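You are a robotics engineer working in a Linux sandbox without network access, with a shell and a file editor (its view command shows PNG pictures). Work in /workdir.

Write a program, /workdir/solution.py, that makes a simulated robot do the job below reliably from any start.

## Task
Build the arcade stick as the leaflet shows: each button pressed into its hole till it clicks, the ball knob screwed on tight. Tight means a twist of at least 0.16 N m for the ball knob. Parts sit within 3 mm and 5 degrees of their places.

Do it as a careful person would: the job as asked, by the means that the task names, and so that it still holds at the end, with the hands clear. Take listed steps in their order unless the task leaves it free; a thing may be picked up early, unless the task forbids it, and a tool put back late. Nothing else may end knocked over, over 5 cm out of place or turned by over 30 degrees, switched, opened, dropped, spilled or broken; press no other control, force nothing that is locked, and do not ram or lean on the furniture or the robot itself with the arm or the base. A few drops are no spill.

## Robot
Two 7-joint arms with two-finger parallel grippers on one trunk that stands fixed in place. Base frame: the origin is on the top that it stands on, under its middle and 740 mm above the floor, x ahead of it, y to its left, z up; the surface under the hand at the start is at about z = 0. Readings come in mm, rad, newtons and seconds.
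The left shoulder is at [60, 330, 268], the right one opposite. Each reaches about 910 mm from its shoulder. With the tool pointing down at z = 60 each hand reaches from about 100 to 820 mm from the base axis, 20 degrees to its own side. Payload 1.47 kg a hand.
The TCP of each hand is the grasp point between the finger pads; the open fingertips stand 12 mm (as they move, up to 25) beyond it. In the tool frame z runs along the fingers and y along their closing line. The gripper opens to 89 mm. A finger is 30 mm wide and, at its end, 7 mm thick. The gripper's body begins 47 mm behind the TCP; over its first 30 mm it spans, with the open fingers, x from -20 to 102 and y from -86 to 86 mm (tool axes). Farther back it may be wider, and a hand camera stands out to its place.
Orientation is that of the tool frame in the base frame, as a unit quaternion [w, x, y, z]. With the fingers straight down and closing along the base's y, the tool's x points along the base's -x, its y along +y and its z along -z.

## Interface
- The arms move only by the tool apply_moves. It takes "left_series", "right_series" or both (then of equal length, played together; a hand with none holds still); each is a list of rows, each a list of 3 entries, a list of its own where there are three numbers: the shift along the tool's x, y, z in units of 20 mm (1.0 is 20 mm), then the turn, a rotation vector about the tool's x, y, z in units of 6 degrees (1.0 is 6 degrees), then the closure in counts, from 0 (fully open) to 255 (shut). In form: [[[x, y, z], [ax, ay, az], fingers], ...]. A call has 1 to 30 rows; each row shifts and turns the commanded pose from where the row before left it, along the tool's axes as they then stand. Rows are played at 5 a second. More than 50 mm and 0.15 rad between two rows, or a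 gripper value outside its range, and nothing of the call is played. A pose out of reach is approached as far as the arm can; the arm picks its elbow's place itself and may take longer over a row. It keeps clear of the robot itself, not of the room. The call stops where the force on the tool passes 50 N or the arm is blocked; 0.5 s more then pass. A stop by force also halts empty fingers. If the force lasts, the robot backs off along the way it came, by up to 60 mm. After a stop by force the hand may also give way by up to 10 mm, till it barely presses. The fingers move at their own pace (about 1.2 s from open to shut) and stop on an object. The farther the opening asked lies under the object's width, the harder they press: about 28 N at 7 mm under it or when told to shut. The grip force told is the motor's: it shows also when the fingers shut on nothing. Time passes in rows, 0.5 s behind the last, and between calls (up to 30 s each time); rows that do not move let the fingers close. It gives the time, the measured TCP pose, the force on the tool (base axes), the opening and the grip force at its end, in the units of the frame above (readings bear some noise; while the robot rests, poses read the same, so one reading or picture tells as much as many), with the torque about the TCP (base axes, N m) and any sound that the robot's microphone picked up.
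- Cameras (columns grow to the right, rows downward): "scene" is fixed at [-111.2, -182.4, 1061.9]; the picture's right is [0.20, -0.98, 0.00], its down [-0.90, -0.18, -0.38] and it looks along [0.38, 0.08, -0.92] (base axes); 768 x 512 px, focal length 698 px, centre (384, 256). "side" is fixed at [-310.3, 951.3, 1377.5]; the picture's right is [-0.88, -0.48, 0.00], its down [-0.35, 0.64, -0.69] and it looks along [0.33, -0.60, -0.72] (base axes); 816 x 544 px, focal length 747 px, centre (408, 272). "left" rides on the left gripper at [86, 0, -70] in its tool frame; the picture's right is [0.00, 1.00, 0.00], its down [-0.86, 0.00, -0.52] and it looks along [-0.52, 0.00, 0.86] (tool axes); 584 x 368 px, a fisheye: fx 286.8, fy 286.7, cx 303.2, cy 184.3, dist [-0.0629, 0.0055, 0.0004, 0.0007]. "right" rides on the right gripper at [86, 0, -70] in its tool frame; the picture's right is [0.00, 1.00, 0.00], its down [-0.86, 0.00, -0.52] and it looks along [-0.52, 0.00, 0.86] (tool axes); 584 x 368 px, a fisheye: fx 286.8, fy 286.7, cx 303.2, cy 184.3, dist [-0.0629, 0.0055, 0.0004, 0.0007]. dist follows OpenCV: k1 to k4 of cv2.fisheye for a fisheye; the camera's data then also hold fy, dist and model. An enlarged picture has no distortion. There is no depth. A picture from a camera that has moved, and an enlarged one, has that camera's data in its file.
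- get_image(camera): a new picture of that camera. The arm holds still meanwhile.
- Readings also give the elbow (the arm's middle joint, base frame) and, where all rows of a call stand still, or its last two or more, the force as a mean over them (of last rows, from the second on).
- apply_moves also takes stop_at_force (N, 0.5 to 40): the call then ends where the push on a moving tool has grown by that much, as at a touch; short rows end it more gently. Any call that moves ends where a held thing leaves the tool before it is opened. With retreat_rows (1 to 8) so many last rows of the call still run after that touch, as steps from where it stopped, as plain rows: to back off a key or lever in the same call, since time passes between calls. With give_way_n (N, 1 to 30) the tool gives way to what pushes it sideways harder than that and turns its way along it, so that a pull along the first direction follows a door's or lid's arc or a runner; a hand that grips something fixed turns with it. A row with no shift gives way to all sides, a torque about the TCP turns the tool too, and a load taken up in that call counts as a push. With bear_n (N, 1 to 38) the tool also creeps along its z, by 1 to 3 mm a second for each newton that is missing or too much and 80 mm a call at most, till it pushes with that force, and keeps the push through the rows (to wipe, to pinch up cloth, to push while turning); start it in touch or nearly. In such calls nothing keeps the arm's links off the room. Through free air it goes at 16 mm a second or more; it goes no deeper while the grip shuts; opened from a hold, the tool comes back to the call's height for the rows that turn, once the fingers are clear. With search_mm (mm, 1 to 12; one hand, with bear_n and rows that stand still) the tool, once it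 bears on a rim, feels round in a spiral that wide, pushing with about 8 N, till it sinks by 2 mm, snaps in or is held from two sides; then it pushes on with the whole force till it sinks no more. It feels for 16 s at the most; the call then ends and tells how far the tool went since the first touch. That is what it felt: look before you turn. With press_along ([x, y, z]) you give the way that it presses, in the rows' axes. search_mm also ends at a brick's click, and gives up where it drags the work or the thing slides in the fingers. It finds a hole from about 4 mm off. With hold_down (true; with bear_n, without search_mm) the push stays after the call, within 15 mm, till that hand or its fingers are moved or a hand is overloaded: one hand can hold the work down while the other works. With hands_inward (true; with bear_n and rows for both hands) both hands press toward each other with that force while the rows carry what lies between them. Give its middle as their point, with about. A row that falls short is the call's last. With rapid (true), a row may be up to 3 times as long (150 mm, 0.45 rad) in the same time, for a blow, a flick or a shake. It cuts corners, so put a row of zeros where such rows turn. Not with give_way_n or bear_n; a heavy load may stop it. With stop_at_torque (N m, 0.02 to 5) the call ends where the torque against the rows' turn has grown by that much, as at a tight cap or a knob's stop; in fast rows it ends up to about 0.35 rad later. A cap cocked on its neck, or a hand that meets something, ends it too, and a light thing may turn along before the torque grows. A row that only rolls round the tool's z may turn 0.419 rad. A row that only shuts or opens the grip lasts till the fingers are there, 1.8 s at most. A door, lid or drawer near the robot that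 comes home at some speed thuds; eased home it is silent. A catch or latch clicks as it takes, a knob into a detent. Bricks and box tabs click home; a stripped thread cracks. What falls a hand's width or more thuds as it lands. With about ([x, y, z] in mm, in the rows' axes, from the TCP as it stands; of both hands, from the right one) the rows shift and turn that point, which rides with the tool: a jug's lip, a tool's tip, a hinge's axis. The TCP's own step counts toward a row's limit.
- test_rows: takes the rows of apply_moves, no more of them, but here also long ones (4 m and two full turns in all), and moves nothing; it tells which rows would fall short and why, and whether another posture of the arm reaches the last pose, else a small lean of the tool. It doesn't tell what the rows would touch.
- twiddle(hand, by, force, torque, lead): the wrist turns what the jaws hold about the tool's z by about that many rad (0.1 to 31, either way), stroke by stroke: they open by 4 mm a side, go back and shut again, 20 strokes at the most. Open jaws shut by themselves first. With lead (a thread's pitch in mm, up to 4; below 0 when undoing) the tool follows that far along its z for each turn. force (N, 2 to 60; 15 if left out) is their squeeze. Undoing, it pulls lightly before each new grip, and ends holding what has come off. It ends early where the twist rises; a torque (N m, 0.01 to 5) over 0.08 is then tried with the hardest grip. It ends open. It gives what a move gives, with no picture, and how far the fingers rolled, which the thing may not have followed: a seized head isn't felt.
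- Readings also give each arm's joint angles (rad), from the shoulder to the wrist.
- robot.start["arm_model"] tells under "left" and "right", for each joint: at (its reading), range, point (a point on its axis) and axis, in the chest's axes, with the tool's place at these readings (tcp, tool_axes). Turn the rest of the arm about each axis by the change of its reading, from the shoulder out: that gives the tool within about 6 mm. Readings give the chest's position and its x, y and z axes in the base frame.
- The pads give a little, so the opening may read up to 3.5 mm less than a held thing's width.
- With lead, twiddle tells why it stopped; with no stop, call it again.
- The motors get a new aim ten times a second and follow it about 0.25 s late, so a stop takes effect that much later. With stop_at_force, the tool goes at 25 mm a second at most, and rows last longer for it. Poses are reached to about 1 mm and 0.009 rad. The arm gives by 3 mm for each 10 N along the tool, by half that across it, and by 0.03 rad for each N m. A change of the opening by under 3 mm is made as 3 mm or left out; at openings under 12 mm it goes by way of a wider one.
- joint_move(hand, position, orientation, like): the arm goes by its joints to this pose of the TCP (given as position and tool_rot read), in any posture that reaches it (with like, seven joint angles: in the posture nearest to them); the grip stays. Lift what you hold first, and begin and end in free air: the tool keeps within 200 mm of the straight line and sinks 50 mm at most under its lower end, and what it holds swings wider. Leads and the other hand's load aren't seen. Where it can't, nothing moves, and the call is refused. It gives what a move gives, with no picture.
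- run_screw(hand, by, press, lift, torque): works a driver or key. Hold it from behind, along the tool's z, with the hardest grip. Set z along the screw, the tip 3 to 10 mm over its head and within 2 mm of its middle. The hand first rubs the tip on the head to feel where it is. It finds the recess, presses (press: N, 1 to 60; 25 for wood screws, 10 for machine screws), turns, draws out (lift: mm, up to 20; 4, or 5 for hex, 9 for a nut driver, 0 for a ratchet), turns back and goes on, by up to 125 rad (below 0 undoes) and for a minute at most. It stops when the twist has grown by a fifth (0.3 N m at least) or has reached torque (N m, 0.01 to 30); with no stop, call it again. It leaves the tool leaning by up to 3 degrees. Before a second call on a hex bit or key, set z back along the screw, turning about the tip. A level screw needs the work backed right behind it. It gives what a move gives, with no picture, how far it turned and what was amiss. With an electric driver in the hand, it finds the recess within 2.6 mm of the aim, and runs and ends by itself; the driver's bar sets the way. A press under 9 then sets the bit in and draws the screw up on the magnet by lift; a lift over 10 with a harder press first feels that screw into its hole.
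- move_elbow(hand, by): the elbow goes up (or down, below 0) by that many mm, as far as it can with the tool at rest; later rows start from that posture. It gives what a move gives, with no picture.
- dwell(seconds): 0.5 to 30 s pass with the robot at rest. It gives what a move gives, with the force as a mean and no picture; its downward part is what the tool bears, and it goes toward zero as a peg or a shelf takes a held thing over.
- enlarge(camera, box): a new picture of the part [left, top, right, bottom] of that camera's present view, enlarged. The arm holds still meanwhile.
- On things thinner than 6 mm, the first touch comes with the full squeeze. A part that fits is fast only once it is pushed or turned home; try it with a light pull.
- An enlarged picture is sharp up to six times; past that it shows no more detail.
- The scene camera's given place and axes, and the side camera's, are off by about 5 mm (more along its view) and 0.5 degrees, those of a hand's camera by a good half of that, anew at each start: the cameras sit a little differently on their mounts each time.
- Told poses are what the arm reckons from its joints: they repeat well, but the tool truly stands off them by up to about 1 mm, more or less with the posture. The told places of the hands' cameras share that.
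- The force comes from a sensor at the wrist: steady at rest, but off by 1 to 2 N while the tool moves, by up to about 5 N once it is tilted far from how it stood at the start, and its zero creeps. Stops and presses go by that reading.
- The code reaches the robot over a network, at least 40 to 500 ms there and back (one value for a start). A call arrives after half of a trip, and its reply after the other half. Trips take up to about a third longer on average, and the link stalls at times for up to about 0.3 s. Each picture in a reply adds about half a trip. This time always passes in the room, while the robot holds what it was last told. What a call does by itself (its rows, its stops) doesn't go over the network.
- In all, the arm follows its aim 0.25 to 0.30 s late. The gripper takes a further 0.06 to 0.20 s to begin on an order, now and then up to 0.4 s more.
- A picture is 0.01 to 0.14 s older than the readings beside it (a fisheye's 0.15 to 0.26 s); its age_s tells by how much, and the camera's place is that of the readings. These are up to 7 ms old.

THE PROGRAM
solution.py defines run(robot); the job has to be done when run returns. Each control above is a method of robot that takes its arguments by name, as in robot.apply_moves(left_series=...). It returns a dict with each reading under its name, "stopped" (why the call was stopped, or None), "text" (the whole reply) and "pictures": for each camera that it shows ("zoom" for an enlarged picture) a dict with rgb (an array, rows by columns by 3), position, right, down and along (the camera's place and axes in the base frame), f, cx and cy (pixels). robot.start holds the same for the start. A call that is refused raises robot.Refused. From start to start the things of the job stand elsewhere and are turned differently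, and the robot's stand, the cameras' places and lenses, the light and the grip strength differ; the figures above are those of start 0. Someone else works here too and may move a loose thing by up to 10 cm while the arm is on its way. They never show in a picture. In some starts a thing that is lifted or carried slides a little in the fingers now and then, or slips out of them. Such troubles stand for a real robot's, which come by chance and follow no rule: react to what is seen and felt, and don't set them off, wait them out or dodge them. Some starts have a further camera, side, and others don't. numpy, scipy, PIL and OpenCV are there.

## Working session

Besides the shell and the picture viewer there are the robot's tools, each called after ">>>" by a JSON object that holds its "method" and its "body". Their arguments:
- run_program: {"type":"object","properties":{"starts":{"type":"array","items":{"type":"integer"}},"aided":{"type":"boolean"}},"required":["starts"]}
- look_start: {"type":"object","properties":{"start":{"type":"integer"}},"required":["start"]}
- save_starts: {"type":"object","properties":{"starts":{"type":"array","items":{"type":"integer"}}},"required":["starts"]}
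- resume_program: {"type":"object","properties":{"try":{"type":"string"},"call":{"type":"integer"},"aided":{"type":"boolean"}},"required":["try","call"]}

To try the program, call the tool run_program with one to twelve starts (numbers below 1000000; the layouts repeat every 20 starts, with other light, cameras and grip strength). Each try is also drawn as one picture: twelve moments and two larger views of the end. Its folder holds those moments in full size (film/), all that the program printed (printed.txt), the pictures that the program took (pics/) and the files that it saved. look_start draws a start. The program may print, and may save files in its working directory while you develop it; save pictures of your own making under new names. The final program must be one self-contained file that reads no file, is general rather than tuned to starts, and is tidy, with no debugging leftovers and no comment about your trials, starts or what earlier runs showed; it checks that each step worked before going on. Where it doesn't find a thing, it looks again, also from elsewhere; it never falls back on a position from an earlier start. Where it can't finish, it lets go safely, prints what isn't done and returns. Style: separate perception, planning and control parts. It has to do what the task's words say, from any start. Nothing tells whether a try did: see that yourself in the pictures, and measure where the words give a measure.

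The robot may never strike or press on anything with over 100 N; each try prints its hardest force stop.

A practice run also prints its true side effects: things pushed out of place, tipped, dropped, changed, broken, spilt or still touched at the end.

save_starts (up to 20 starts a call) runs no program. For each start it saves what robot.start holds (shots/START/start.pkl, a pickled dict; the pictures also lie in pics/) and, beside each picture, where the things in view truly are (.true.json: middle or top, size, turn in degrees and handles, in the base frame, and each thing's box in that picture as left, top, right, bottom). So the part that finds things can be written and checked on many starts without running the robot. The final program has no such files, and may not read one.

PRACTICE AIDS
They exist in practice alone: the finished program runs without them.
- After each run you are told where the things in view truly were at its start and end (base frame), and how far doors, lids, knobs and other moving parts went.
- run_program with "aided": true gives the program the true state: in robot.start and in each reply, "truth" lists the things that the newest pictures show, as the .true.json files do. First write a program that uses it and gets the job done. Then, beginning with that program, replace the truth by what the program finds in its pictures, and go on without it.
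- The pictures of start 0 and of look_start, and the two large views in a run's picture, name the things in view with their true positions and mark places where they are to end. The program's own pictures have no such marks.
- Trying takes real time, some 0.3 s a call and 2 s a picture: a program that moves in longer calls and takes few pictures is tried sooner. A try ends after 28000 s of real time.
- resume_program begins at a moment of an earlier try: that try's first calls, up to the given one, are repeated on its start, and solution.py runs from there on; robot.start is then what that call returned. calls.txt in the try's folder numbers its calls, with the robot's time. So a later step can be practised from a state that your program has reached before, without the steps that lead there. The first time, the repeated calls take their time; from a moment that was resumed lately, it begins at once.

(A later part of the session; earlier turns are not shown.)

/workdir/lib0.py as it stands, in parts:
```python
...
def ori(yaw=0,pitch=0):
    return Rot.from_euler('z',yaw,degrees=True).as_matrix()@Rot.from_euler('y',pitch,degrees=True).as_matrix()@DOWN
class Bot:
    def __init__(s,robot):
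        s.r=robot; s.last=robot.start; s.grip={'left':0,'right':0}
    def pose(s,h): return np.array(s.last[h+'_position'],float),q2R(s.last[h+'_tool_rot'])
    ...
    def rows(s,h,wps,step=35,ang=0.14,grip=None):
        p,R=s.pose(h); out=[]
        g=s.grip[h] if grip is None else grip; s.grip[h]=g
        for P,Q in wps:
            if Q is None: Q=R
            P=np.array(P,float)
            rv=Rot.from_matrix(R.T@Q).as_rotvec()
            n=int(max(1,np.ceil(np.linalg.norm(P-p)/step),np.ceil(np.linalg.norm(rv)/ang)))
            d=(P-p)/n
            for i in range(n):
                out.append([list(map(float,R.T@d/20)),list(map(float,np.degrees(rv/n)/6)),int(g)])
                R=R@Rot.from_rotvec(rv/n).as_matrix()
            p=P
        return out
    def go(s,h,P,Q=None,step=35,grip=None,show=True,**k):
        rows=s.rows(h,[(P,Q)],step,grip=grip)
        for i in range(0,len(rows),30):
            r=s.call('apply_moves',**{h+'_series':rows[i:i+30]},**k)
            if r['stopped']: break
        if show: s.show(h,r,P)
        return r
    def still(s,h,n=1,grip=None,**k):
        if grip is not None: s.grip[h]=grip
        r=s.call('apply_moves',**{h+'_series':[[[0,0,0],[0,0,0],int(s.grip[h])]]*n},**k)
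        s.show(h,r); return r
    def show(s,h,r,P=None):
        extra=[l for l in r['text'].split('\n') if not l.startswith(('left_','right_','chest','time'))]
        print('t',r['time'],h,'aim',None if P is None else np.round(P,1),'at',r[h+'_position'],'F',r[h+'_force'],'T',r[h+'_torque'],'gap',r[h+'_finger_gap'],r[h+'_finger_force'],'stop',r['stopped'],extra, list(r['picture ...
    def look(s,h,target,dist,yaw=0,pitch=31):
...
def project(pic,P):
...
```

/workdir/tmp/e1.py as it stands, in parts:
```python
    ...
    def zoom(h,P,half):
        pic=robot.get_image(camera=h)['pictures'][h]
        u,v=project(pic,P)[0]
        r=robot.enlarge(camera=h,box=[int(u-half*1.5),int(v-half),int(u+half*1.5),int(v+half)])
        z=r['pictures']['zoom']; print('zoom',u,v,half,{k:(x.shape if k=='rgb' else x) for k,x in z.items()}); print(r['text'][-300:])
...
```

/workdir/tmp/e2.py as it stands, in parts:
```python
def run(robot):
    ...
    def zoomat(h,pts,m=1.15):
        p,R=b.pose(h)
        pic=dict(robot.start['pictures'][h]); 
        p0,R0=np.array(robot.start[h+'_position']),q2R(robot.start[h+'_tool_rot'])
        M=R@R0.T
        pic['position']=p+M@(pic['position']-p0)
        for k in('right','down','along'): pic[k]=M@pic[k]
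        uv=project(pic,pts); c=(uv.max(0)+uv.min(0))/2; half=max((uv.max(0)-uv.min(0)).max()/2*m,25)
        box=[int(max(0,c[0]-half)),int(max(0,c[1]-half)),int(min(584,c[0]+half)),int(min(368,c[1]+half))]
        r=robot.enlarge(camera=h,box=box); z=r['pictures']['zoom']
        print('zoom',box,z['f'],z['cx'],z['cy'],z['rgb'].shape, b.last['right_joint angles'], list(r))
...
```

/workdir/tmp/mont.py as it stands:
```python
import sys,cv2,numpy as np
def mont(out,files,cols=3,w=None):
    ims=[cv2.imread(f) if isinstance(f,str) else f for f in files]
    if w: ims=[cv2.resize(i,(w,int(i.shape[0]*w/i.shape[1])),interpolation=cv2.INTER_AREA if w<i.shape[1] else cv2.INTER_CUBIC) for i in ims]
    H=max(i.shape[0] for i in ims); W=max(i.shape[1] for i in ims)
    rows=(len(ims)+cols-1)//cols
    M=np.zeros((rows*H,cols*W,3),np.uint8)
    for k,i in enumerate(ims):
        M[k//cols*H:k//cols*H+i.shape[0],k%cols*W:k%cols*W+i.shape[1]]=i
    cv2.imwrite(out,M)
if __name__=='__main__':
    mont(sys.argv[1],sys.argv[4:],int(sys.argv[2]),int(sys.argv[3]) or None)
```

```bash
cd /workdir; sed -e 's/\["right joints allow[^]]*\]"//' -e 's/the force on the tool changed.*//' runs/005_start0/printed.txt | cut -c1-200 | head -52; ls runs/005_start0/pics | grep png | tr '\n' ' '; python3 tmp/mont.py tmp/m1.png 5 350 runs/005_start0/pics/*zoom.png
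```

```text
t 1.9 left aim [330 250 300] at [329.8, 250.3, 299.5] F [0.0, 0.0, -0.4] T [0.01, 0.0, 0.0] gap 88.8 0.1 stop None ["left joints allow a turn about the tool's z of: [2.269, -6.283]"] []
t 4.0 right aim [ 285 -150  190] at [284.7, -149.9, 189.5] F [0.1, 0.2, 0.0] T [-0.03, 0.0, 0.0] gap 88.8 0.1 stop None ] []
zoom [196, 35, 403, 242] 674.0 303.5 430.3 (584, 584, 3) [1.367, -0.745, -0.623, 2.674, -0.452, 1.154, -2.065] ['stopped', 'text', '2.35 times; it has an f, cx and cy of its own', 'truth', 'pictures']
t 6.8 right aim [ 285 -150  190] at [285.4, -149.3, 191.2] F [0.4, -0.2, -0.1] T [0.03, 0.05, 0.0] gap 88.8 0.0 stop None ] []
zoom [203, 26, 411, 234] 658.6 279.7 453.9 (584, 584, 3) [1.136, -0.663, -0.426, 2.681, -0.288, 1.096, -1.169] ['stopped', 'text', '2.30 times; it has an f, cx and cy of its own', 'truth', 'pictures']
t 9.6 right aim [ 285 -150  190] at [284.8, -150.2, 190.4] F [-0.1, -0.1, 0.0] T [0.01, -0.01, 0.0] gap 88.8 0.1 stop None ] []
zoom [194, 25, 403, 234] 653.3 306.8 454.9 (584, 584, 3) [0.909, -0.623, -0.22, 2.691, -0.145, 1.066, -0.243] ['stopped', 'text', '2.28 times; it has an f, cx and cy of its own', 'truth', 'pictures']
t 12.3 right aim [ 285 -150  190] at [284.7, -150.8, 189.6] F [0.1, 0.0, -0.1] T [0.01, 0.01, 0.0] gap 88.8 0.0 stop None ] []
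zoom [203, 34, 410, 241] 672.8 281.2 433.2 (584, 584, 3) [0.667, -0.607, 0.005, 2.697, 0.005, 1.054, 0.668] ['stopped', 'text', '2.35 times; it has an f, cx and cy of its own', 'truth', 'pictures']
t 15.1 right aim [ 285 -150  190] at [284.4, -149.8, 189.5] F [0.2, 0.0, 0.1] T [0.01, 0.02, 0.0] gap 88.8 0.0 stop None ] []
zoom [205, 16, 418, 229] 626.2 265.7 472.4 (584, 584, 3) [0.452, -0.62, 0.208, 2.695, 0.14, 1.061, 1.602] ['stopped', 'text', '2.18 times; it has an f, cx and cy of its own', 'truth', 'pictures']
t 20.0 right aim [ 285.  -187.1  167.7] at [285.9, -187.5, 167.5] F [-0.1, 0.3, -0.3] T [-0.01, 0.0, -0.02] gap 88.8 0.1 stop None ] []
zoom [205, 92, 398, 285] 784.1 297.5 277.8 (584, 584, 3) [0.962, -1.15, -0.92, 2.981, -0.401, 0.887, -0.984] ['stopped', 'text', '2.73 times; it has an f, cx and cy of its own', 'truth', 'pictures']
t 23.6 right aim [ 322.1 -150.   167.7] at [321.7, -149.6, 168.3] F [0.0, -0.1, 0.6] T [0.01, -0.05, 0.0] gap 88.8 0.1 stop None ] []
zoom [203, 89, 395, 281] 789.3 305.9 289.5 (584, 584, 3) [2.105, -0.929, -1.426, 2.227, -0.475, 1.545, -2.063] ['stopped', 'text', '2.75 times; it has an f, cx and cy of its own', 'truth', 'pictures']
t 25.9 right aim [ 250.2 -150.   148.6] at [250.4, -150.2, 148.2] F [-0.1, 0.0, 0.0] T [0.01, -0.01, 0.0] gap 88.8 0.1 stop None ] []
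zoom [174, 52, 421, 299] 565.5 307.9 316.4 (584, 584, 3) [1.634, -1.042, -0.771, 2.89, -0.883, 1.208, -1.625] ['stopped', 'text', '1.97 times; it has an f, cx and cy of its own', 'truth', 'pictures']
t 29.5 right aim [ 285 -150  150] at [285.2, -149.3, 149.7] F [0.1, -0.3, -0.4] T [0.05, 0.01, 0.0] gap 88.8 0.0 stop None ] []
t 30.9 right aim None at [285.0, -149.3, 149.4] F [-0.1, -0.1, -0.1] T [0.01, -0.01, 0.0] gap 72.0 0.0 stop None ] []
t 32.2 right aim None at [285.0, -149.3, 149.4] F [0.1, -0.2, -0.2] T [0.03, 0.01, 0.0] gap 54.0 0.0 stop None ] []
t 33.6 right aim None at [285.0, -149.3, 149.3] F [-0.1, -0.1, -0.2] T [0.02, -0.01, 0.0] gap 36.7 0.0 stop None ] []
t 35.0 right aim None at [285.0, -149.3, 149.3] F [0.1, 0.1, -0.3] T [0.0, 0.01, 0.0] gap 18.7 0.1 stop None ] []
t 36.4 right aim None at [285.0, -149.3, 149.3] F [0.0, 0.0, -0.4] T [0.0, -0.02, 0.0] gap 7.9 0.0 stop None ] []
t 37.8 right aim None at [285.0, -149.3, 149.3] F [-0.2, -0.1, -0.2] T [0.02, -0.03, 0.0] gap 0.0 22.8 stop None ] []
t 38.7 right aim [ 285.  -149.3  130. ] at [284.7, -150.2, 130.1] F [0.0, -0.1, -0.1] T [0.02, 0.0, 0.01] gap 0.0 22.8 stop None ] []
t 39.9 right aim [ 330 -110  130] at [330.9, -109.6, 130.4] F [0.1, 0.2, 0.3] T [-0.03, 0.0, 0.0] gap 0.0 22.9 stop None ] []
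t 41.0 right aim [ 330 -110   90] at [329.6, -109.2, 90.2] F [0.2, 0.1, 0.0] T [0.0, 0.02, 0.0] gap 0.0 22.8 stop None ] []
t 45.0 right aim [ 330 -110   68] at [329.5, -109.5, 76.6] F [-0.2, -0.1, 0.7] T [0.0, 0.03, 0.0] gap 0.0 22.0 stop stopped in row 16 (right hand): 
t 46.4 right aim None at [329.5, -109.5, 76.6] F [-0.1, 0.1, 0.5] T [-0.02, 0.02, 0.01] gap 0.0 22.0 stop None ] []
t 47.5 right aim [ 329.5 -109.5   74.6] at [329.6, -109.5, 76.6] F [-2.2, -2.3, 6.7] T [-0.05, 0.08, 0.02] gap 0.0 22.1 stop None ] []
t 49.0 right aim None at [329.6, -109.5, 76.6] F [-2.2, -2.3, 6.7] T [-0.05, 0.08, 0.01] gap 0.0 21.5 stop None ] []
t 50.1 right aim [ 329.6 -109.5  130. ] at [329.0, -110.0, 128.1] F [0.0, 0.1, -0.1] T [0.0, 0.0, 0.0] gap 0.0 22.7 stop None ] []
t 52.3 right aim [ 245 -340  130] at [244.5, -339.6, 130.2] F [0.3, -0.2, -0.2] T [0.02, 0.05, 0.0] gap 0.0 22.9 stop None ] []
t 53.5 right aim [ 245 -340   65] at [244.6, -340.3, 65.5] F [0.2, 0.2, 0.1] T [-0.02, 0.02, 0.01] gap 0.0 22.6 stop None ] []
t 59.0 right aim [ 245 -340   43] at [245.2, -341.2, 44.4] F [0.3, -0.2, 0.6] T [0.05, 0.01, 0.0] gap 0.0 21.4 stop stopped in row 23 (right hand): 
t 60.4 right aim None at [245.2, -341.2, 44.4] F [0.2, -0.2, 0.5] T [0.02, -0.01, 0.0] gap 0.0 22.9 stop None ] []
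t 61.5 right aim [ 245.2 -341.2   42.4] at [245.4, -341.3, 44.2] F [-1.8, 0.3, 7.0] T [-0.1, 0.05, 0.0] gap 0.0 21.4 stop None ] []
t 62.9 right aim None at [245.4, -341.2, 44.2] F [-1.4, 0.4, 7.1] T [-0.09, 0.09, -0.01] gap 0.0 22.2 stop None ] []
t 64.3 right aim [ 245.4 -341.2  130. ] at [244.3, -340.2, 127.3] F [0.3, 0.1, -0.1] T [-0.01, 0.03, 0.0] gap 0.0 22.7 stop None ] []
t 65.5 right aim [ 215 -309  130] at [214.9, -309.0, 130.5] F [0.3, -0.2, -0.1] T [0.02, 0.03, 0.0] gap 0.0 22.7 stop None ] []
t 66.8 right aim [ 215 -309   70] at [216.8, -308.7, 71.6] F [0.3, -0.1, -0.1] T [0.01, 0.03, 0.0] gap 0.0 22.2 stop None ] []
t 68.2 right aim [ 215 -309   48] at [217.2, -308.8, 69.7] F [0.2, -0.1, 0.1] T [0.01, 0.02, 0.01] gap 0.0 22.7 stop None ['right hand out of reach, approached as far as the arm can: row 3 (row 3: joi
t 69.5 right aim None at [217.2, -308.8, 69.7] F [0.1, 0.0, 0.0] T [0.0, 0.01, 0.01] gap 0.0 22.7 stop None ] []
t 70.7 right aim [ 217.2 -308.8   67.7] at [217.6, -308.7, 68.1] F [0.1, -0.1, -0.2] T [0.02, 0.01, 0.0] gap 0.0 22.9 stop None ] []
t 72.1 right aim None at [217.7, -308.7, 68.2] F [0.1, 0.2, -0.1] T [-0.02, 0.01, 0.0] gap 0.0 21.9 stop None ] []
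t 73.2 right aim [ 217.7 -308.7  130. ] at [217.7, -308.9, 129.7] F [0.3, -0.2, -0.5] T [0.04, 0.04, 0.0] gap 0.0 22.4 stop None ] []
t 75.2 right aim [ 350 -450  130] at [349.5, -450.7, 129.1] F [0.3, 0.1, 0.0] T [-0.01, 0.04, 0.0] gap 0.0 23.0 stop None ] []
t 76.6 right aim [ 350 -450   35] at [350.4, -449.1, 35.3] F [0.4, 0.1, 0.1] T [-0.01, 0.05, 0.0] gap 0.0 22.7 stop None ] []
t 80.0 right aim [ 350 -450   13] at [350.9, -449.0, 24.6] F [0.0, 0.0, 0.6] T [0.01, 0.03, 0.0] gap 0.0 22.6 stop stopped in row 13 (right hand): 
t 81.3 right aim None at [350.9, -449.0, 24.6] F [0.0, 0.0, 0.3] T [0.01, 0.0, 0.0] gap 0.0 22.4 stop None ] []
t 82.5 right aim [ 350.9 -449.    22.6] at [351.0, -449.0, 24.5] F [-1.1, 0.0, 5.3] T [0.05, 0.07, 0.01] gap 0.0 22.9 stop None ] []
t 83.9 right aim None at [351.0, -449.0, 24.5] F [-1.2, -0.1, 5.3] T [0.07, 0.07, 0.01] gap 0.0 22.5 stop None ] []
000_left.png 000_right.png 000_scene.png 000_side.png 003_zoom.png 006_zoom.png 008_zoom.png 011_zoom.png 013_zoom.png 016_zoom.png 018_zoom.png 021_zoom.png 069_zoom.png 071_zoom.png 
```

View /workdir/tmp/m1.png

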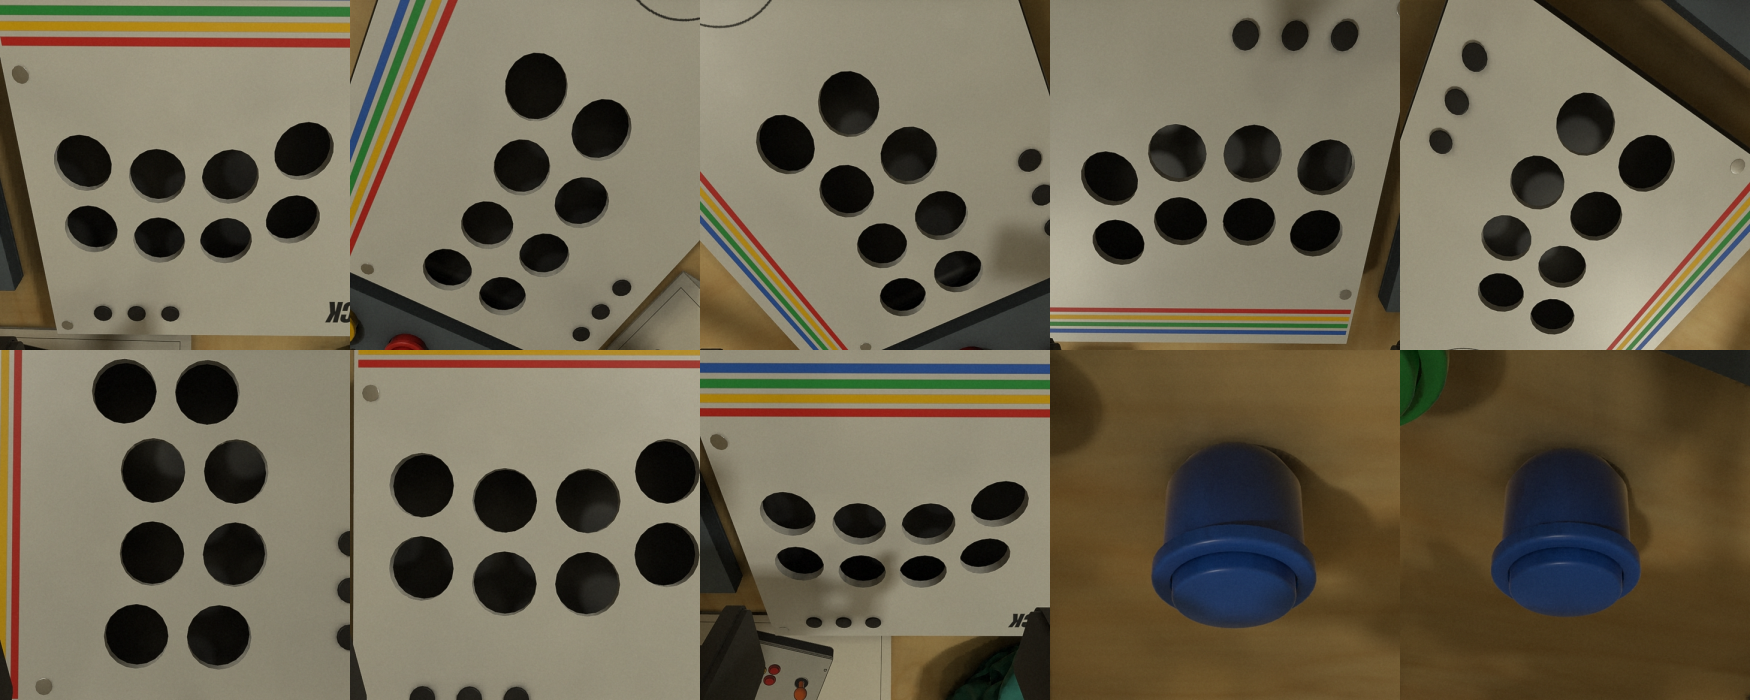

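```bash
cd /workdir
cat > tmp/dv.py <<'E'
import numpy as np, cv2, json, glob
def load(f):
    d=json.load(open(f.replace('.png','.json')))
    for k in('position','right','down','along','dist'):
        if k in d: d[k]=np.array(d[k],float)
    d['rgb']=cv2.imread(f)[:,:,::-1].copy(); return d
E
cat > tmp/c1.py <<'E'
import sys; sys.path.insert(0,'/workdir/tmp')
from dv import *
from scipy.spatial.transform import Rotation as Rot
from scipy.optimize import least_squares
from scipy.ndimage import map_coordinates, gaussian_filter
fs=sorted(glob.glob('/workdir/runs/005_start0/pics/*zoom.png'))[:8]
V=[load(f) for f in fs]
def cam(v,m):
    R=np.stack([v['right'],v['down'],v['along']],1)
    return R@Rot.from_rotvec(m[3:]).as_matrix(), v['position']+R@m[:3]
def proj(v,m,P):
    R,p=cam(v,m); c=(P-p)@R
    return c[...,:2]/c[...,2:]*v['f']+[v['cx'],v['cy']]
def back(v,m,uv,z):
    R,p=cam(v,m); d=np.c_[(uv-[v['cx'],v['cy']])/v['f'],np.ones(len(uv))]@R.T
    return p+d*((z-p[2])/d[:,2:])
m=np.zeros(6)
def blobs(v):
    g=cv2.cvtColor(v['rgb'],cv2.COLOR_RGB2GRAY); n,l,st,c=cv2.connectedComponentsWithStats((g<70).astype(np.uint8))
    ok=[i for i in range(1,n) if 2500<st[i,4]<14000 and st[i,4]>0.7*st[i,2]*st[i,3]]
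    return back(v,m,c[ok],50)[:,:2]
H=blobs(V[5]); H=H[np.lexsort((H[:,0],-np.round((H[:,1]-H[:,1].max())/40)))]; print(H.round(1))
def edges(v,m,c,z,win,r=15):
    R,p=cam(v,m); a0=np.arctan2(p[1]-c[1],p[0]-c[0]); a=a0+np.linspace(-1.6,1.6,48)
    s=np.arange(-win,win+.01,.05); n=np.c_[np.cos(a),np.sin(a),0*a]
    P=np.r_[c,z]+n[:,None]*(r+s)[None,:,None]; uv=proj(v,m,P)
    g=gaussian_filter(v['rgb'].astype(float).mean(2),0.8)
    pr=map_coordinates(g,[uv[...,1],uv[...,0]],order=1,cval=np.nan); pr=gaussian_filter(pr,(0,3)); d=np.gradient(pr,axis=1)
    ok=~np.isnan(d).any(1); k=np.nan_to_num(d).argmax(1)
    return uv[np.arange(len(a)),k][ok]
z=52;r=15;off=np.zeros((8,3))
for win in(6,3,1.5,1.5):
    obs=[(i,j,edges(v,m,H[j]-off[i,:2],z-off[i,2],win)) for i,v in enumerate(V) for j in range(8)]
    def res(x):
        m=x[:6]*[1,1,1,.01,.01,.01];z=x[6];r=x[7];Hh=x[8:24].reshape(8,2);off=x[24:].reshape(8,3)
        return np.concatenate([(np.linalg.norm(back(V[i],m,uv,z-off[i,2])[:,:2]+off[i,:2]-Hh[j],axis=1)-r)/0.3 for i,j,uv in obs]+[off.ravel()/0.3])
    s=least_squares(res,np.r_[m*[1,1,1,100,100,100],z,r,H.ravel(),off.ravel()],loss='soft_l1'); x=s.x
    m=x[:6]*[1,1,1,.01,.01,.01];z=x[6];r=x[7];H=x[8:24].reshape(8,2);off=x[24:].reshape(8,3)
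    print(m[:3].round(2),np.degrees(m[3:]).round(2),z.round(2),r.round(2),np.median(abs(s.fun))*.3)
print((H-[282,-90]).round(2)); print(off.round(2))
E
python3 tmp/c1.py
```

```text
[[ 260.9  -91.3]
 [ 299.8  -91.6]
 [ 274.6 -128.5]
 [ 313.3 -128.8]
 [ 274.2 -167.2]
 [ 312.8 -167.5]
 [ 266.7 -205.8]
 [ 305.4 -206.1]]
[-0.34 -1.02 92.86] [-0.27 -0.5   0.14] 86.65 6.62 0.0251086440693471
[-3.9000e-01  4.0000e-02  1.6698e+02] [26.53 -4.13 59.33] 115.46 0.05 0.005132886917458405
[-3.9000e-01  4.0000e-02  1.6698e+02] [26.53 -4.13 59.33] 115.46 0.05 9.78581007436328e-13
[ 19.78  42.27 177.29] [ 33.24 -10.36  56.12] 95.7 30.19 6.076916747588257e-11
[[ -0.91 -61.73]
 [ -0.91 -61.73]
 [ -0.94 -61.7 ]
 [ -0.7  -61.93]
 [ -0.67 -61.96]
 [ -0.77 -61.87]
 [ -0.92 -61.72]
 [ -0.7  -61.94]]
[[-0.  0. -0.]
 [ 0. -0. -0.]
 [ 0. -0.  0.]
 [ 0. -0.  0.]
 [-0. -0. -0.]
 [-0.  0. -0.]
 [-0. -0.  0.]
 [-0.  0. -0.]]
```

```bash
cd /workdir; python3 - <<'E'
s=open('tmp/c1.py').read()
s=s.replace("""        return np.concatenate([(np.linalg.norm(back(V[i],m,uv,z-off[i,2])[:,:2]+off[i,:2]-Hh[j],axis=1)-r)/0.3 for i,j,uv in obs]+[off.ravel()/0.3])""","""        out=[]
        for i,j,uv in obs:
            P=back(V[i],m,uv,z-off[i,2]); R,p=cam(V[i],m)
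            out.append((np.linalg.norm(P[:,:2]+off[i,:2]-Hh[j],axis=1)-r)/0.15*200/np.linalg.norm(P-p,axis=1))
        return np.concatenate(out+[off.ravel()/0.1])""")
open('tmp/c1.py','w').write(s)
E
python3 tmp/c1.py
```

```text
[[ 260.9  -91.3]
 [ 299.8  -91.6]
 [ 274.6 -128.5]
 [ 313.3 -128.8]
 [ 274.2 -167.2]
 [ 312.8 -167.5]
 [ 266.7 -205.8]
 [ 305.4 -206.1]]
[-0.43 -2.58 -0.06] [-0.3  -0.44  0.02] 50.4 14.95 0.09290646006901719
[-0.54 -2.51  0.05] [-0.28 -0.41 -0.03] 50.41 14.94 0.09408850694785931
[-0.56 -2.54  0.06] [-0.29 -0.4  -0.03] 50.42 14.94 0.09573770388395068
[-0.56 -2.52  0.08] [-0.28 -0.4  -0.03] 50.42 14.94 0.0972543880035915
[[-2.3070e+01 -3.0000e-02]
 [ 1.5860e+01 -3.3000e-01]
 [-9.3600e+00 -3.7080e+01]
 [ 2.9540e+01 -3.7380e+01]
 [-9.6800e+00 -7.6000e+01]
 [ 2.9240e+01 -7.6310e+01]
 [-1.6970e+01 -1.1492e+02]
 [ 2.1980e+01 -1.1521e+02]]
[[-0.21 -0.15 -0.13]
 [ 0.05  0.23  0.01]
 [-0.23 -0.06  0.  ]
 [-0.2   0.05  0.02]
 [ 0.   -0.03 -0.08]
 [ 0.16  0.04  0.21]
 [ 0.4  -0.01  0.18]
 [ 0.05  0.01 -0.09]]
```

```bash
cd /workdir
python3 - <<'E'
s=open('lib0.py').read()
s=s.replace("s.grip={'left':0,'right':0}","s.grip={h:(0 if robot.start[h+'_finger_gap']>85 else 255) for h in('left','right')}; s.cmd={h:s.pose(h) for h in s.grip}")
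s=s.replace("p,R=s.pose(h); out=[]","p,R=s.cmd[h]; out=[]").replace("        return out\n","        s.cmd[h]=(p,R)\n        return out\n")
s=s.replace("        if show: s.show(h,r,P)","        if r['stopped'] or 'out of reach' in r['text']: s.sync(h)\n        if show: s.show(h,r,P)")
s=s.replace("    def still(","""    def sync(s,h):
        p,R=s.pose(h); s.cmd[h]=(p-np.array(s.last[h+'_force'])*[.15,.15,.3],R)
    def settle(s,h,P,Q,n=3,tol=0.25):
        for i in range(n):
            p,R=s.pose(h); e=np.array(P)-p; w=Rot.from_matrix(Q@R.T).as_rotvec()
            print('  err',e.round(2),np.degrees(w).round(2))
            if np.linalg.norm(e)<tol and np.linalg.norm(w)<0.004: break
            s.go(h,s.cmd[h][0]+e,Rot.from_rotvec(w).as_matrix()@s.cmd[h][1],show=False)
    def zoom(s,h,pts,m=1.15):
        p,R=s.pose(h); st=s.r.start
        al=np.array([-0.5175,0,0.8557])
        pic=dict(position=p+R@[86,0,-70],right=R[:,1],along=R@al,down=R@np.cross(al,[0,1,0]),f=286.8,fy=286.7,cx=303.2,cy=184.3,dist=[-0.0629,0.0055,0.0004,0.0007],model='fisheye')
        uv=project(pic,pts); c=(uv.max(0)+uv.min(0))/2; half=max((uv.max(0)-uv.min(0)).max()/2*m,25)
        box=[int(max(0,c[0]-half)),int(max(0,c[1]-half)),int(min(584,c[0]+half)),int(min(368,c[1]+half))]
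        return s.r.enlarge(camera=h,box=box)
    def zoomc(s,h,c,r):
        return s.zoom(h,np.array(c)+r*np.vstack([np.eye(3),-np.eye(3)]))
    def still(""")
s=s.replace("""if not l.startswith(('left_','right_','chest','time'))]""","""if not l.startswith(('left_','right_','chest','time',h+' joints allow'))]""")
s=s.replace("""'stop',r['stopped'],extra, list(r['pictures']))""","""extra,[k for k in r if k not in s.r.start and k not in extra and 'joints allow' not in k])""")
open('lib0.py','w').write(s)
E
cat > tmp/e3.py <<'E'
def run(robot):
    b=Bot(robot); h='right'; Q=ori(-90)
    b.go('left',[330,250,300],ori(30),show=False)
    def pick(x,y,z):
        b.go(h,[*b.pose(h)[0][:2],130],Q,show=False)
        b.go(h,[x,y,130],Q,grip=110,show=False); b.go(h,[x,y,z],Q); b.settle(h,[x,y,z],Q,5)
        b.still(h,1,255); b.go(h,[x,y,130],Q); 
    pick(273,-309,50.5)
    b.go(h,[259,-90,130],Q,show=False); b.go(h,[259,-90,110],Q); b.settle(h,[259,-90,110],Q,5)
    b.zoomc(h,[259,-90,72],35)
    for z in (100,97,94,90,86,84,82,80): 
        b.go(h,[*b.cmd[h][0][:2],z],None,step=2,stop_at_force=8)
    b.still(h,1,135); b.go(h,[259,-90,125],Q); b.zoomc(h,[259,-90,60],35)
    b.still(h,1,255)
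    b.go(h,[259,-90,100],Q)
    b.go(h,[259,-90,80],Q,step=1,stop_at_force=2)
    for i in range(12):
        b.go(h,b.cmd[h][0]-[0,0,1],None)
    b.go(h,[259,-90,125],Q);  b.zoomc(h,[259,-90,60],35)
    print([t for t in b.r.get_image(camera=h)['truth'] if 'red' in t['name']])
    pick(284,-464,46.5)
    b.go(h,[267.5,-205,130],Q,show=False); b.go(h,[267.5,-205,104],Q); b.settle(h,[267.5,-205,104],Q,5)
    b.go(h,[267.5,-205,88],Q,step=2,stop_at_force=4)
    b.still(h,3,bear_n=8,search_mm=4)
    b.zoomc(h,[266,-205,60],35)
    b.sync(h); b.still(h,1,135); b.go(h,[266,-205,125],Q); b.zoomc(h,[266,-205,60],35)
    print([t for t in b.r.get_image(camera=h)['truth'] if 'blue' in t['name']])
    print('.'*1200)
E
cat lib0.py tmp/e3.py > solution.py
```

```text
(no output)
```

>>> {"method": "run_program", "body": {"starts": [0], "aided": true}}

```text
start 0: the program ran to its end; ended at 90 s after 72 calls; force stops 0; side effects: none; picture: runs/006_start0/film.png
truly, at the start (base frame, mm): shaft sleeve middle [337.0, 196.0, 33.0], turned -90.0 degrees; dust washer middle [337.0, 132.0, 29.0], turned -90.0 degrees; green arcade button middle [215.0, 191.0, 20.0], turned -90.0 degrees; red arcade button middle [215.0, 129.0, 20.0], turned -90.0 degrees; yellow arcade button middle [238.0, 247.0, 16.0], turned -34.0 degrees; blue arcade button middle [273.0, 129.0, 20.0], turned -90.0 degrees; yellow arcade button middle [215.0, -309.0, 20.0], turned -90.0 degrees; blue arcade button middle [284.0, -464.0, 16.0], turned 23.0 degrees; red arcade button middle [273.0, -309.0, 20.0], turned -90.0 degrees; green arcade button middle [226.0, -421.0, 16.0], turned 84.0 degrees; ball knob middle [337.0, -340.0, 37.0], turned -90.0 degrees; arcade stick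 leaflet middle [517.0, -357.0, 133.0], turned -91.0 degrees; teal t-shirt middle [530.0, 34.0, 46.0], its own corners (two of the hem, then the upper outer ends) [[629.0, -9.0, 2.0], [597.0, 10.0, 2.0], [627.0, 73.0, 31.0], [626.0, 60.0, 4.0]], the middle of its top edge [472.0, 55.0, 79.0], 13% lying open; sleeve holder middle [277.0, 160.0, 16.0], turned -90.0 degrees; ball holder middle [277.0, -340.0, 14.0], turned -90.0 degrees; arcade stick case middle [282.0, -90.0, 45.0], turned -90.0 degrees
truly, at the end (base frame, mm): shaft sleeve middle [337.0, 196.0, 33.0], turned -90.0 degrees; dust washer middle [337.0, 132.0, 29.0], turned -90.0 degrees; green arcade button middle [215.0, 191.0, 20.0], turned -90.0 degrees; red arcade button middle [215.0, 129.0, 20.0], turned -90.0 degrees; yellow arcade button middle [238.0, 247.0, 16.0], turned -34.0 degrees; blue arcade button middle [273.0, 129.0, 20.0], turned -90.0 degrees; yellow arcade button middle [215.0, -309.0, 20.0], turned -90.0 degrees; blue arcade button middle [265.0, -205.0, 45.0], turned 24.0 degrees; red arcade button middle [258.0, -90.0, 44.0], turned -90.0 degrees; green arcade button middle [226.0, -421.0, 16.0], turned 84.0 degrees; ball knob middle [337.0, -340.0, 37.0], turned -90.0 degrees; arcade stick case middle [282.0, -90.0, 45.0], turned -90.0 degrees; ball holder middle [277.0, -340.0, 14.0], turned -90.0 degrees; arcade stick leaflet middle [517.0, -357.0, 133.0], turned -91.0 degrees; sleeve holder middle [277.0, 160.0, 16.0], turned -90.0 degrees; green lead middle [344.0, 420.0, 3.0]
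08  0.08 -0.4 ]
t 81.4 right aim [ 267.5 -205.    88. ] at [266.6, -204.6, 95.9] F [-0.1, 0.1, 0.2] T [-0.01, 0.02, 0.0] gap 33.1 28.1 ["stopped in row 7 (right hand): the force on the tool changed by as much as was asked; the commanded pose now lies on the row's line, as far along as the tool got"] ['stopped in row 7 (right hand)']
t 85.8 right aim None at [264.8, -205.4, 77.0] F [0.7, 0.2, 0.8] T [-0.02, 0.04, -0.01] gap 33.1 27.5 ['the right tool went since the first touch: [-1.3, -1.0, -17.5]', 'stopped in row 3 (right hand): it sank and bears again, or is held from two sides; the commanded pose is now the measured one'] ['left_mean force', 'right_mean force', 'the right tool went since the first touch', 'stopped in row 3 (right hand)']
t 87.6 right aim None at [264.7, -205.4, 76.9] F [0.4, 0.2, 0.2] T [-0.02, 0.05, 0.0] gap 42.0 0.1 [] ['left_mean force', 'right_mean force']
t 88.8 right aim [ 266 -205  125] at [265.2, -205.4, 124.9] F [0.0, 0.0, -0.1] T [0.0, 0.0, 0.0] gap 42.0 0.1 [] []
[{'name': 'blue arcade button', 'centre': [273.0, 129.0, 20.0], 'size': [33.0, 33.0, 32.0], 'yaw': -90.0, 'tilt': 0, 'foot_top_z': [4.0, 36.0]}, {'name': 'blue arcade button', 'centre': [265.0, -205.0, 45.0], 'size': [33.0, 33.0, 32.0], 'yaw': 24.0, 'tilt': 0, 'foot_top_z': [29.0, 61.0]}]
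................................................................................................................................................................................................................................................................................................................................................................................................................................................................................................................................................................................................................................................................................................................................................................................................................................................................................................................................................................................................................................................................................................................................................................................................................................................
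```

```bash
cd /workdir; sed -e 's/the force on the tool changed.*//' runs/006_start0/printed.txt | cut -c1-220 | grep -v '^\.\.\.' | head -60; python3 tmp/mont.py tmp/m1.png 5 340 runs/006_start0/pics/*zoom.png
```

```text
t 8.1 right aim [ 273.  -309.    50.5] at [272.6, -309.7, 49.4] F [0.1, -0.1, 0.1] T [0.02, 0.02, 0.0] gap 50.9 0.0 [] []
  err [0.4 0.7 1.1] [ 0.24 -0.08  0.  ]
  err [-0.8 -0.5 -0.5] [-0.16 -0.   -0.16]
  err [ 0.1 -0.6 -0.4] [-0.32 -0.   -0.16]
  err [-0.1  0.8  0.6] [0.32 0.   0.49]
  err [-0.1  0.4 -0.4] [ 0.16  0.16 -0.08]
t 14.6 right aim None at [273.1, -308.8, 50.3] F [0.0, 0.1, 1.8] T [-0.01, -0.01, 0.0] gap 33.1 28.1 [] ['left_mean force', 'right_mean force']
t 15.9 right aim [ 273 -309  130] at [273.5, -309.1, 129.9] F [0.2, -0.2, 0.0] T [0.04, 0.03, 0.0] gap 33.1 27.8 [] []
t 19.1 right aim [259 -90 110] at [258.6, -91.3, 109.2] F [-0.2, -0.3, -0.5] T [0.03, -0.02, 0.0] gap 33.1 27.5 [] []
  err [0.4 1.3 0.8] [ 0.   -0.16  0.  ]
  err [-0.2 -1.2 -0.1] [ 0.   -0.16 -0.16]
  err [-0.6 -0.4 -0.6] [-0.16  0.49 -0.16]
  err [0.3 0.5 0. ] [ 0.   -0.16  0.4 ]
  err [0.3 0.3 0. ] [-0.08 -0.08 -0.16]
t 26.3 right aim [259.2 -89.5 100. ] at [259.8, -89.4, 99.5] F [0.1, 0.1, 0.1] T [-0.01, 0.0, 0.0] gap 33.1 28.5 [] []
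t 27.5 right aim [259.2 -89.5  97. ] at [259.6, -89.4, 96.5] F [0.2, -0.1, -0.1] T [0.02, 0.02, 0.01] gap 33.1 27.9 [] []
t 28.7 right aim [259.2 -89.5  94. ] at [259.2, -89.2, 94.3] F [-2.2, 0.3, 2.9] T [-0.03, 0.06, 0.0] gap 33.1 27.8 [] []
t 29.9 right aim [259.2 -89.5  90. ] at [258.7, -89.5, 88.9] F [-2.8, 0.3, 1.1] T [0.03, 0.09, -0.01] gap 33.1 27.8 [] []
t 31.0 right aim [259.2 -89.5  86. ] at [258.4, -89.4, 85.1] F [-2.9, 0.7, 0.7] T [0.04, 0.1, 0.01] gap 33.1 28.1 [] []
t 32.0 right aim [259.2 -89.5  84. ] at [258.8, -89.5, 83.6] F [-3.2, 0.3, 1.5] T [0.02, 0.12, 0.01] gap 33.1 28.1 [] []
t 33.0 right aim [259.2 -89.5  82. ] at [258.5, -89.5, 80.9] F [-3.6, 0.7, 0.5] T [0.03, 0.07, 0.01] gap 33.1 28.5 [] []
t 33.9 right aim [259.2 -89.5  80. ] at [258.6, -89.4, 79.6] F [-4.0, 0.6, 1.9] T [-0.01, 0.08, 0.01] gap 33.1 27.6 [] []
t 35.8 right aim None at [258.5, -89.5, 79.4] F [-0.1, -0.1, 0.1] T [0.03, -0.03, 0.0] gap 42.0 0.1 [] ['left_mean force', 'right_mean force']
t 36.9 right aim [259 -90 125] at [258.6, -90.3, 124.6] F [0.1, -0.1, 0.2] T [0.01, 0.02, 0.0] gap 42.0 0.0 [] []
t 38.9 right aim None at [258.7, -90.0, 124.7] F [0.3, 0.0, -0.1] T [0.0, 0.05, 0.0] gap 0.0 22.3 [] ['left_mean force', 'right_mean force']
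t 39.9 right aim [259 -90 100] at [259.5, -90.3, 99.2] F [0.1, 0.1, 0.1] T [-0.01, 0.0, 0.0] gap 0.0 21.8 [] []
t 43.7 right aim [259 -90  80] at [259.6, -90.2, 85.9] F [0.2, 0.5, 1.8] T [-0.02, -0.02, 0.0] gap 0.0 22.0 ["stopped in row 15 (right hand): 
t 44.7 right aim [259.6 -90.3  84.4] at [259.5, -90.3, 85.8] F [-0.1, -0.2, 2.6] T [0.0, 0.02, 0.0] gap 0.0 21.8 [] []
t 45.7 right aim [259.6 -90.3  83.4] at [259.8, -90.0, 85.8] F [-0.8, -0.9, 5.1] T [-0.03, 0.02, 0.0] gap 0.0 22.0 [] []
t 46.6 right aim [259.6 -90.3  82.4] at [259.8, -89.8, 85.7] F [0.2, -2.2, 7.1] T [-0.09, -0.01, 0.01] gap 0.0 22.4 [] []
t 47.6 right aim [259.6 -90.3  81.4] at [259.7, -89.7, 85.7] F [-0.2, -3.2, 9.8] T [-0.15, 0.04, 0.01] gap 0.0 22.3 [] []
t 48.6 right aim [259.6 -90.3  80.4] at [259.8, -89.7, 85.6] F [-1.1, -4.3, 12.6] T [-0.17, 0.04, 0.01] gap 0.0 21.9 [] []
t 49.6 right aim [259.6 -90.3  79.4] at [259.8, -89.7, 85.5] F [-1.8, -5.6, 15.2] T [-0.18, 0.06, 0.02] gap 0.0 21.7 [] []
t 50.6 right aim [259.6 -90.3  78.4] at [260.0, -89.7, 85.4] F [-2.4, -6.5, 17.7] T [-0.2, 0.1, 0.02] gap 0.0 22.1 [] []
t 51.6 right aim [259.6 -90.3  77.4] at [259.6, -90.0, 84.5] F [-2.8, -6.8, 18.2] T [-0.19, 0.1, 0.01] gap 0.0 22.2 ['heard: snap'] ['heard']
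t 52.6 right aim [259.6 -90.3  76.4] at [259.6, -89.9, 84.5] F [-3.5, -7.4, 20.4] T [-0.24, 0.11, 0.02] gap 0.0 21.8 [] []
t 53.5 right aim [259.6 -90.3  75.4] at [259.6, -89.8, 84.5] F [-4.3, -8.7, 23.4] T [-0.26, 0.14, 0.02] gap 0.0 22.1 [] []
t 54.5 right aim [259.6 -90.3  74.4] at [259.6, -89.7, 84.4] F [-5.2, -9.7, 26.0] T [-0.26, 0.15, 0.03] gap 0.0 21.9 [] []
t 55.5 right aim [259.6 -90.3  73.4] at [259.6, -89.6, 84.4] F [-6.6, -7.8, 27.7] T [-0.29, 0.21, 0.01] gap 0.0 22.0 [] []
t 56.6 right aim [259 -90 125] at [258.9, -90.4, 125.2] F [0.2, 0.0, -0.4] T [0.01, 0.02, 0.0] gap 0.0 22.3 [] []
[{'name': 'red arcade button', 'centre': [215.0, 129.0, 20.0], 'size': [33.0, 33.0, 32.0], 'yaw': -90.0, 'tilt': 0, 'foot_top_z': [4.0, 36.0]}, {'name': 'red arcade button', 'centre': [258.0, -90.0, 44.0], 'size': [33.0,
t 63.0 right aim [ 284.  -464.    46.5] at [284.0, -464.7, 48.4] F [0.4, -0.1, -0.1] T [0.02, 0.05, 0.0] gap 51.1 0.0 [] []
  err [ 0.   0.7 -1.9] [ 0.08 -0.24 -0.16]
  err [ 0.9 -0.2  0.1] [-0.    0.32  0.32]
  err [-0.3 -0.2 -0.4] [ 0.08 -0.24 -0.16]
  err [-0.4 -0.2 -0.4] [ 0.08 -0.08 -0.16]
  err [0.1 0.4 1.2] [-0.    0.32  0.32]
t 69.5 right aim None at [284.0, -464.4, 47.0] F [0.2, -0.1, 0.2] T [0.0, 0.04, 0.0] gap 33.1 28.1 [] ['left_mean force', 'right_mean force']
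t 70.9 right aim [ 284 -464  130] at [283.0, -464.0, 131.6] F [0.1, 0.1, 0.0] T [-0.01, 0.01, 0.0] gap 33.1 28.1 [] []
t 74.2 right aim [ 267.5 -205.   104. ] at [266.9, -205.3, 104.3] F [0.4, 0.0, -0.2] T [0.0, 0.05, 0.01] gap 33.1 27.7 [] []
  err [ 0.6  0.3 -0.3] [ 0.16 -0.16 -0.16]
  err [ 0.1 -0.3 -0.4] [-0.    0.32  0.16]
  err [-0.1 -0.3 -0.4] [ 0.08 -0.41  0.16]
  err [0.  0.7 0. ] [0.08 0.08 0.16]
  err [ 0.  -0.2 -0.2] [ 0.08  0.08 -0.4 ]
t 81.4 right aim [ 267.5 -205.    88. ] at [266.6, -204.6, 95.9] F [-0.1, 0.1, 0.2] T [-0.01, 0.02, 0.0] gap 33.1 28.1 ["stopped in row 7 (right hand): 
t 85.8 right aim None at [264.8, -205.4, 77.0] F [0.7, 0.2, 0.8] T [-0.02, 0.04, -0.01] gap 33.1 27.5 ['the right tool went since the first touch: [-1.3, -1.0, -17.5]', 'stopped in row 3 (right hand): it sank and bears a
t 87.6 right aim None at [264.7, -205.4, 76.9] F [0.4, 0.2, 0.2] T [-0.02, 0.05, 0.0] gap 42.0 0.1 [] ['left_mean force', 'right_mean force']
t 88.8 right aim [ 266 -205  125] at [265.2, -205.4, 124.9] F [0.0, 0.0, -0.1] T [0.0, 0.0, 0.0] gap 42.0 0.1 [] []
[{'name': 'blue arcade button', 'centre': [273.0, 129.0, 20.0], 'size': [33.0, 33.0, 32.0], 'yaw': -90.0, 'tilt': 0, 'foot_top_z': [4.0, 36.0]}, {'name': 'blue arcade button', 'centre': [265.0, -205.0, 45.0], 'size': [33
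```

View /workdir/tmp/m1.png

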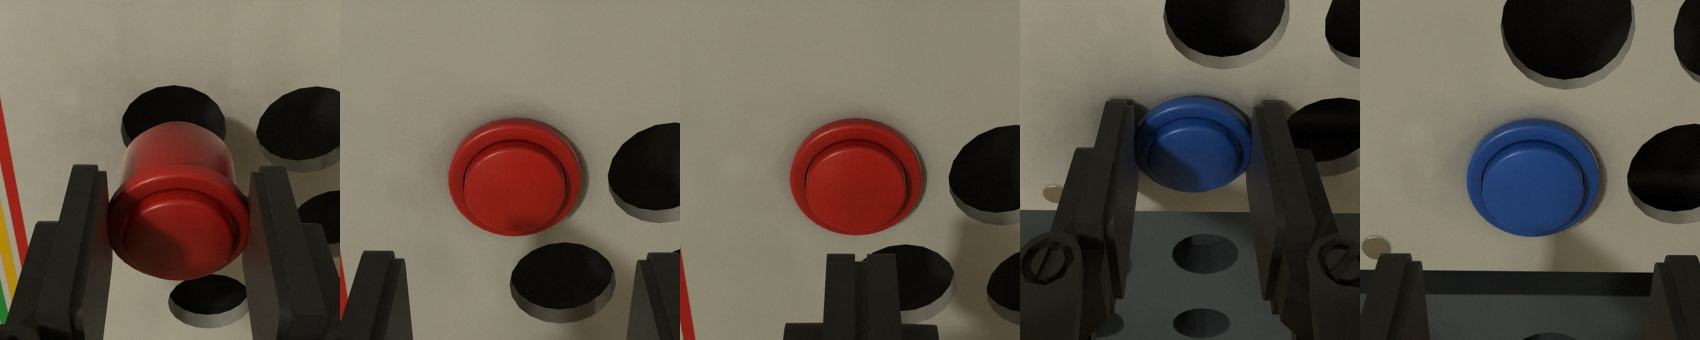

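```bash
cd /workdir
cat > tmp/c2.py <<'E'
import sys; sys.path[:0]=['/workdir/tmp','/workdir']
from dv import *
from lib0 import project
from scipy.optimize import least_squares
def plan(v,z,x0,y0,half,res):
    g=np.arange(-half,half,1/res); X,Y=np.meshgrid(x0+g,y0+g,indexing='ij')
    uv=project(v,np.c_[X.ravel(),Y.ravel(),0*X.ravel()+z]).astype(np.float32).reshape(*X.shape,2)
    return cv2.remap(v['rgb'],uv[...,0],uv[...,1],cv2.INTER_CUBIC),g
v=load('/workdir/runs/003_start0/pics/028_zoom.png')
im,g=plan(v,52,282,-90,160,4); gr=im.mean(2)
n,l,st,c=cv2.connectedComponentsWithStats((gr<75).astype(np.uint8))
for i in range(n):
    if 8000<st[i,4]<13000: print('hole',(c[i][::-1]/4-160).round(2))
from scipy.ndimage import map_coordinates
a=np.linspace(0,6.28,90)
def f(x): return map_coordinates(gr,[(x[0]+x[2]*np.cos(a)+160)*4,(x[1]+x[2]*np.sin(a)+160)*4],order=1).mean()
best=min(((f((x,y,r)),x,y,r) for x in np.arange(-4,4,.2) for y in np.arange(84,93,.2) for r in np.arange(34,39,.25))); print(best)
# side pictures with a scale of heights
def marks(v,c,items,name):
    im=v['rgb'][:,:,::-1].copy(); im=cv2.resize(im,None,fx=1.5,fy=1.5,interpolation=cv2.INTER_CUBIC)
    for z,r in items:
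        uv=project(v,np.c_[c[0]+r*np.cos(a),c[1]+r*np.sin(a),0*a+z])*1.5+.25
        for p in uv[::3]: cv2.circle(im,tuple(np.round(p).astype(int)),1,(255,255,0),-1)
    return im
v=load('/workdir/runs/003_start0/pics/025_zoom.png')
def f(x):
    uv=project(v,np.c_[x[0]+x[2]*np.cos(a),x[1]+x[2]*np.sin(a),0*a+52]); return map_coordinates(v['rgb'].mean(2),uv.T[::-1],order=1,cval=170).mean()
best=min(((f((x,y,r)),x,y,r) for x in np.arange(276,288,.25) for y in np.arange(-7,3,.25) for r in np.arange(35,38,.25))); print(best)
A=marks(v,best[1:3],[(52,4.5),(79,4.5),(89,3),(52,best[3])],'')
v=load('/workdir/runs/003_start0/pics/018_zoom.png')
B=marks(v,(336,195),[(20,6.7),(47,6.7),(47,5)],''); 
cv2.imwrite('/workdir/tmp/m1.png',np.hstack([A[100:600,200:700],B[200:700,376:]]))
E
python3 tmp/c2.py
```

```text
hole [-27.02  -5.21]
hole [ -20.15 -121.09]
hole [-13.02 -81.77]
hole [-12.95 -42.5 ]
hole [12.26 -5.14]
hole [  19.21 -121.07]
hole [ 26.31 -81.67]
hole [ 26.34 -42.41]
(np.float64(131.65531380963697), np.float64(-2.999999999999999), np.float64(84.0), np.float64(36.25))
(np.float64(73.34080518442445), np.float64(279.0), np.float64(-6.5), np.float64(36.0))
```

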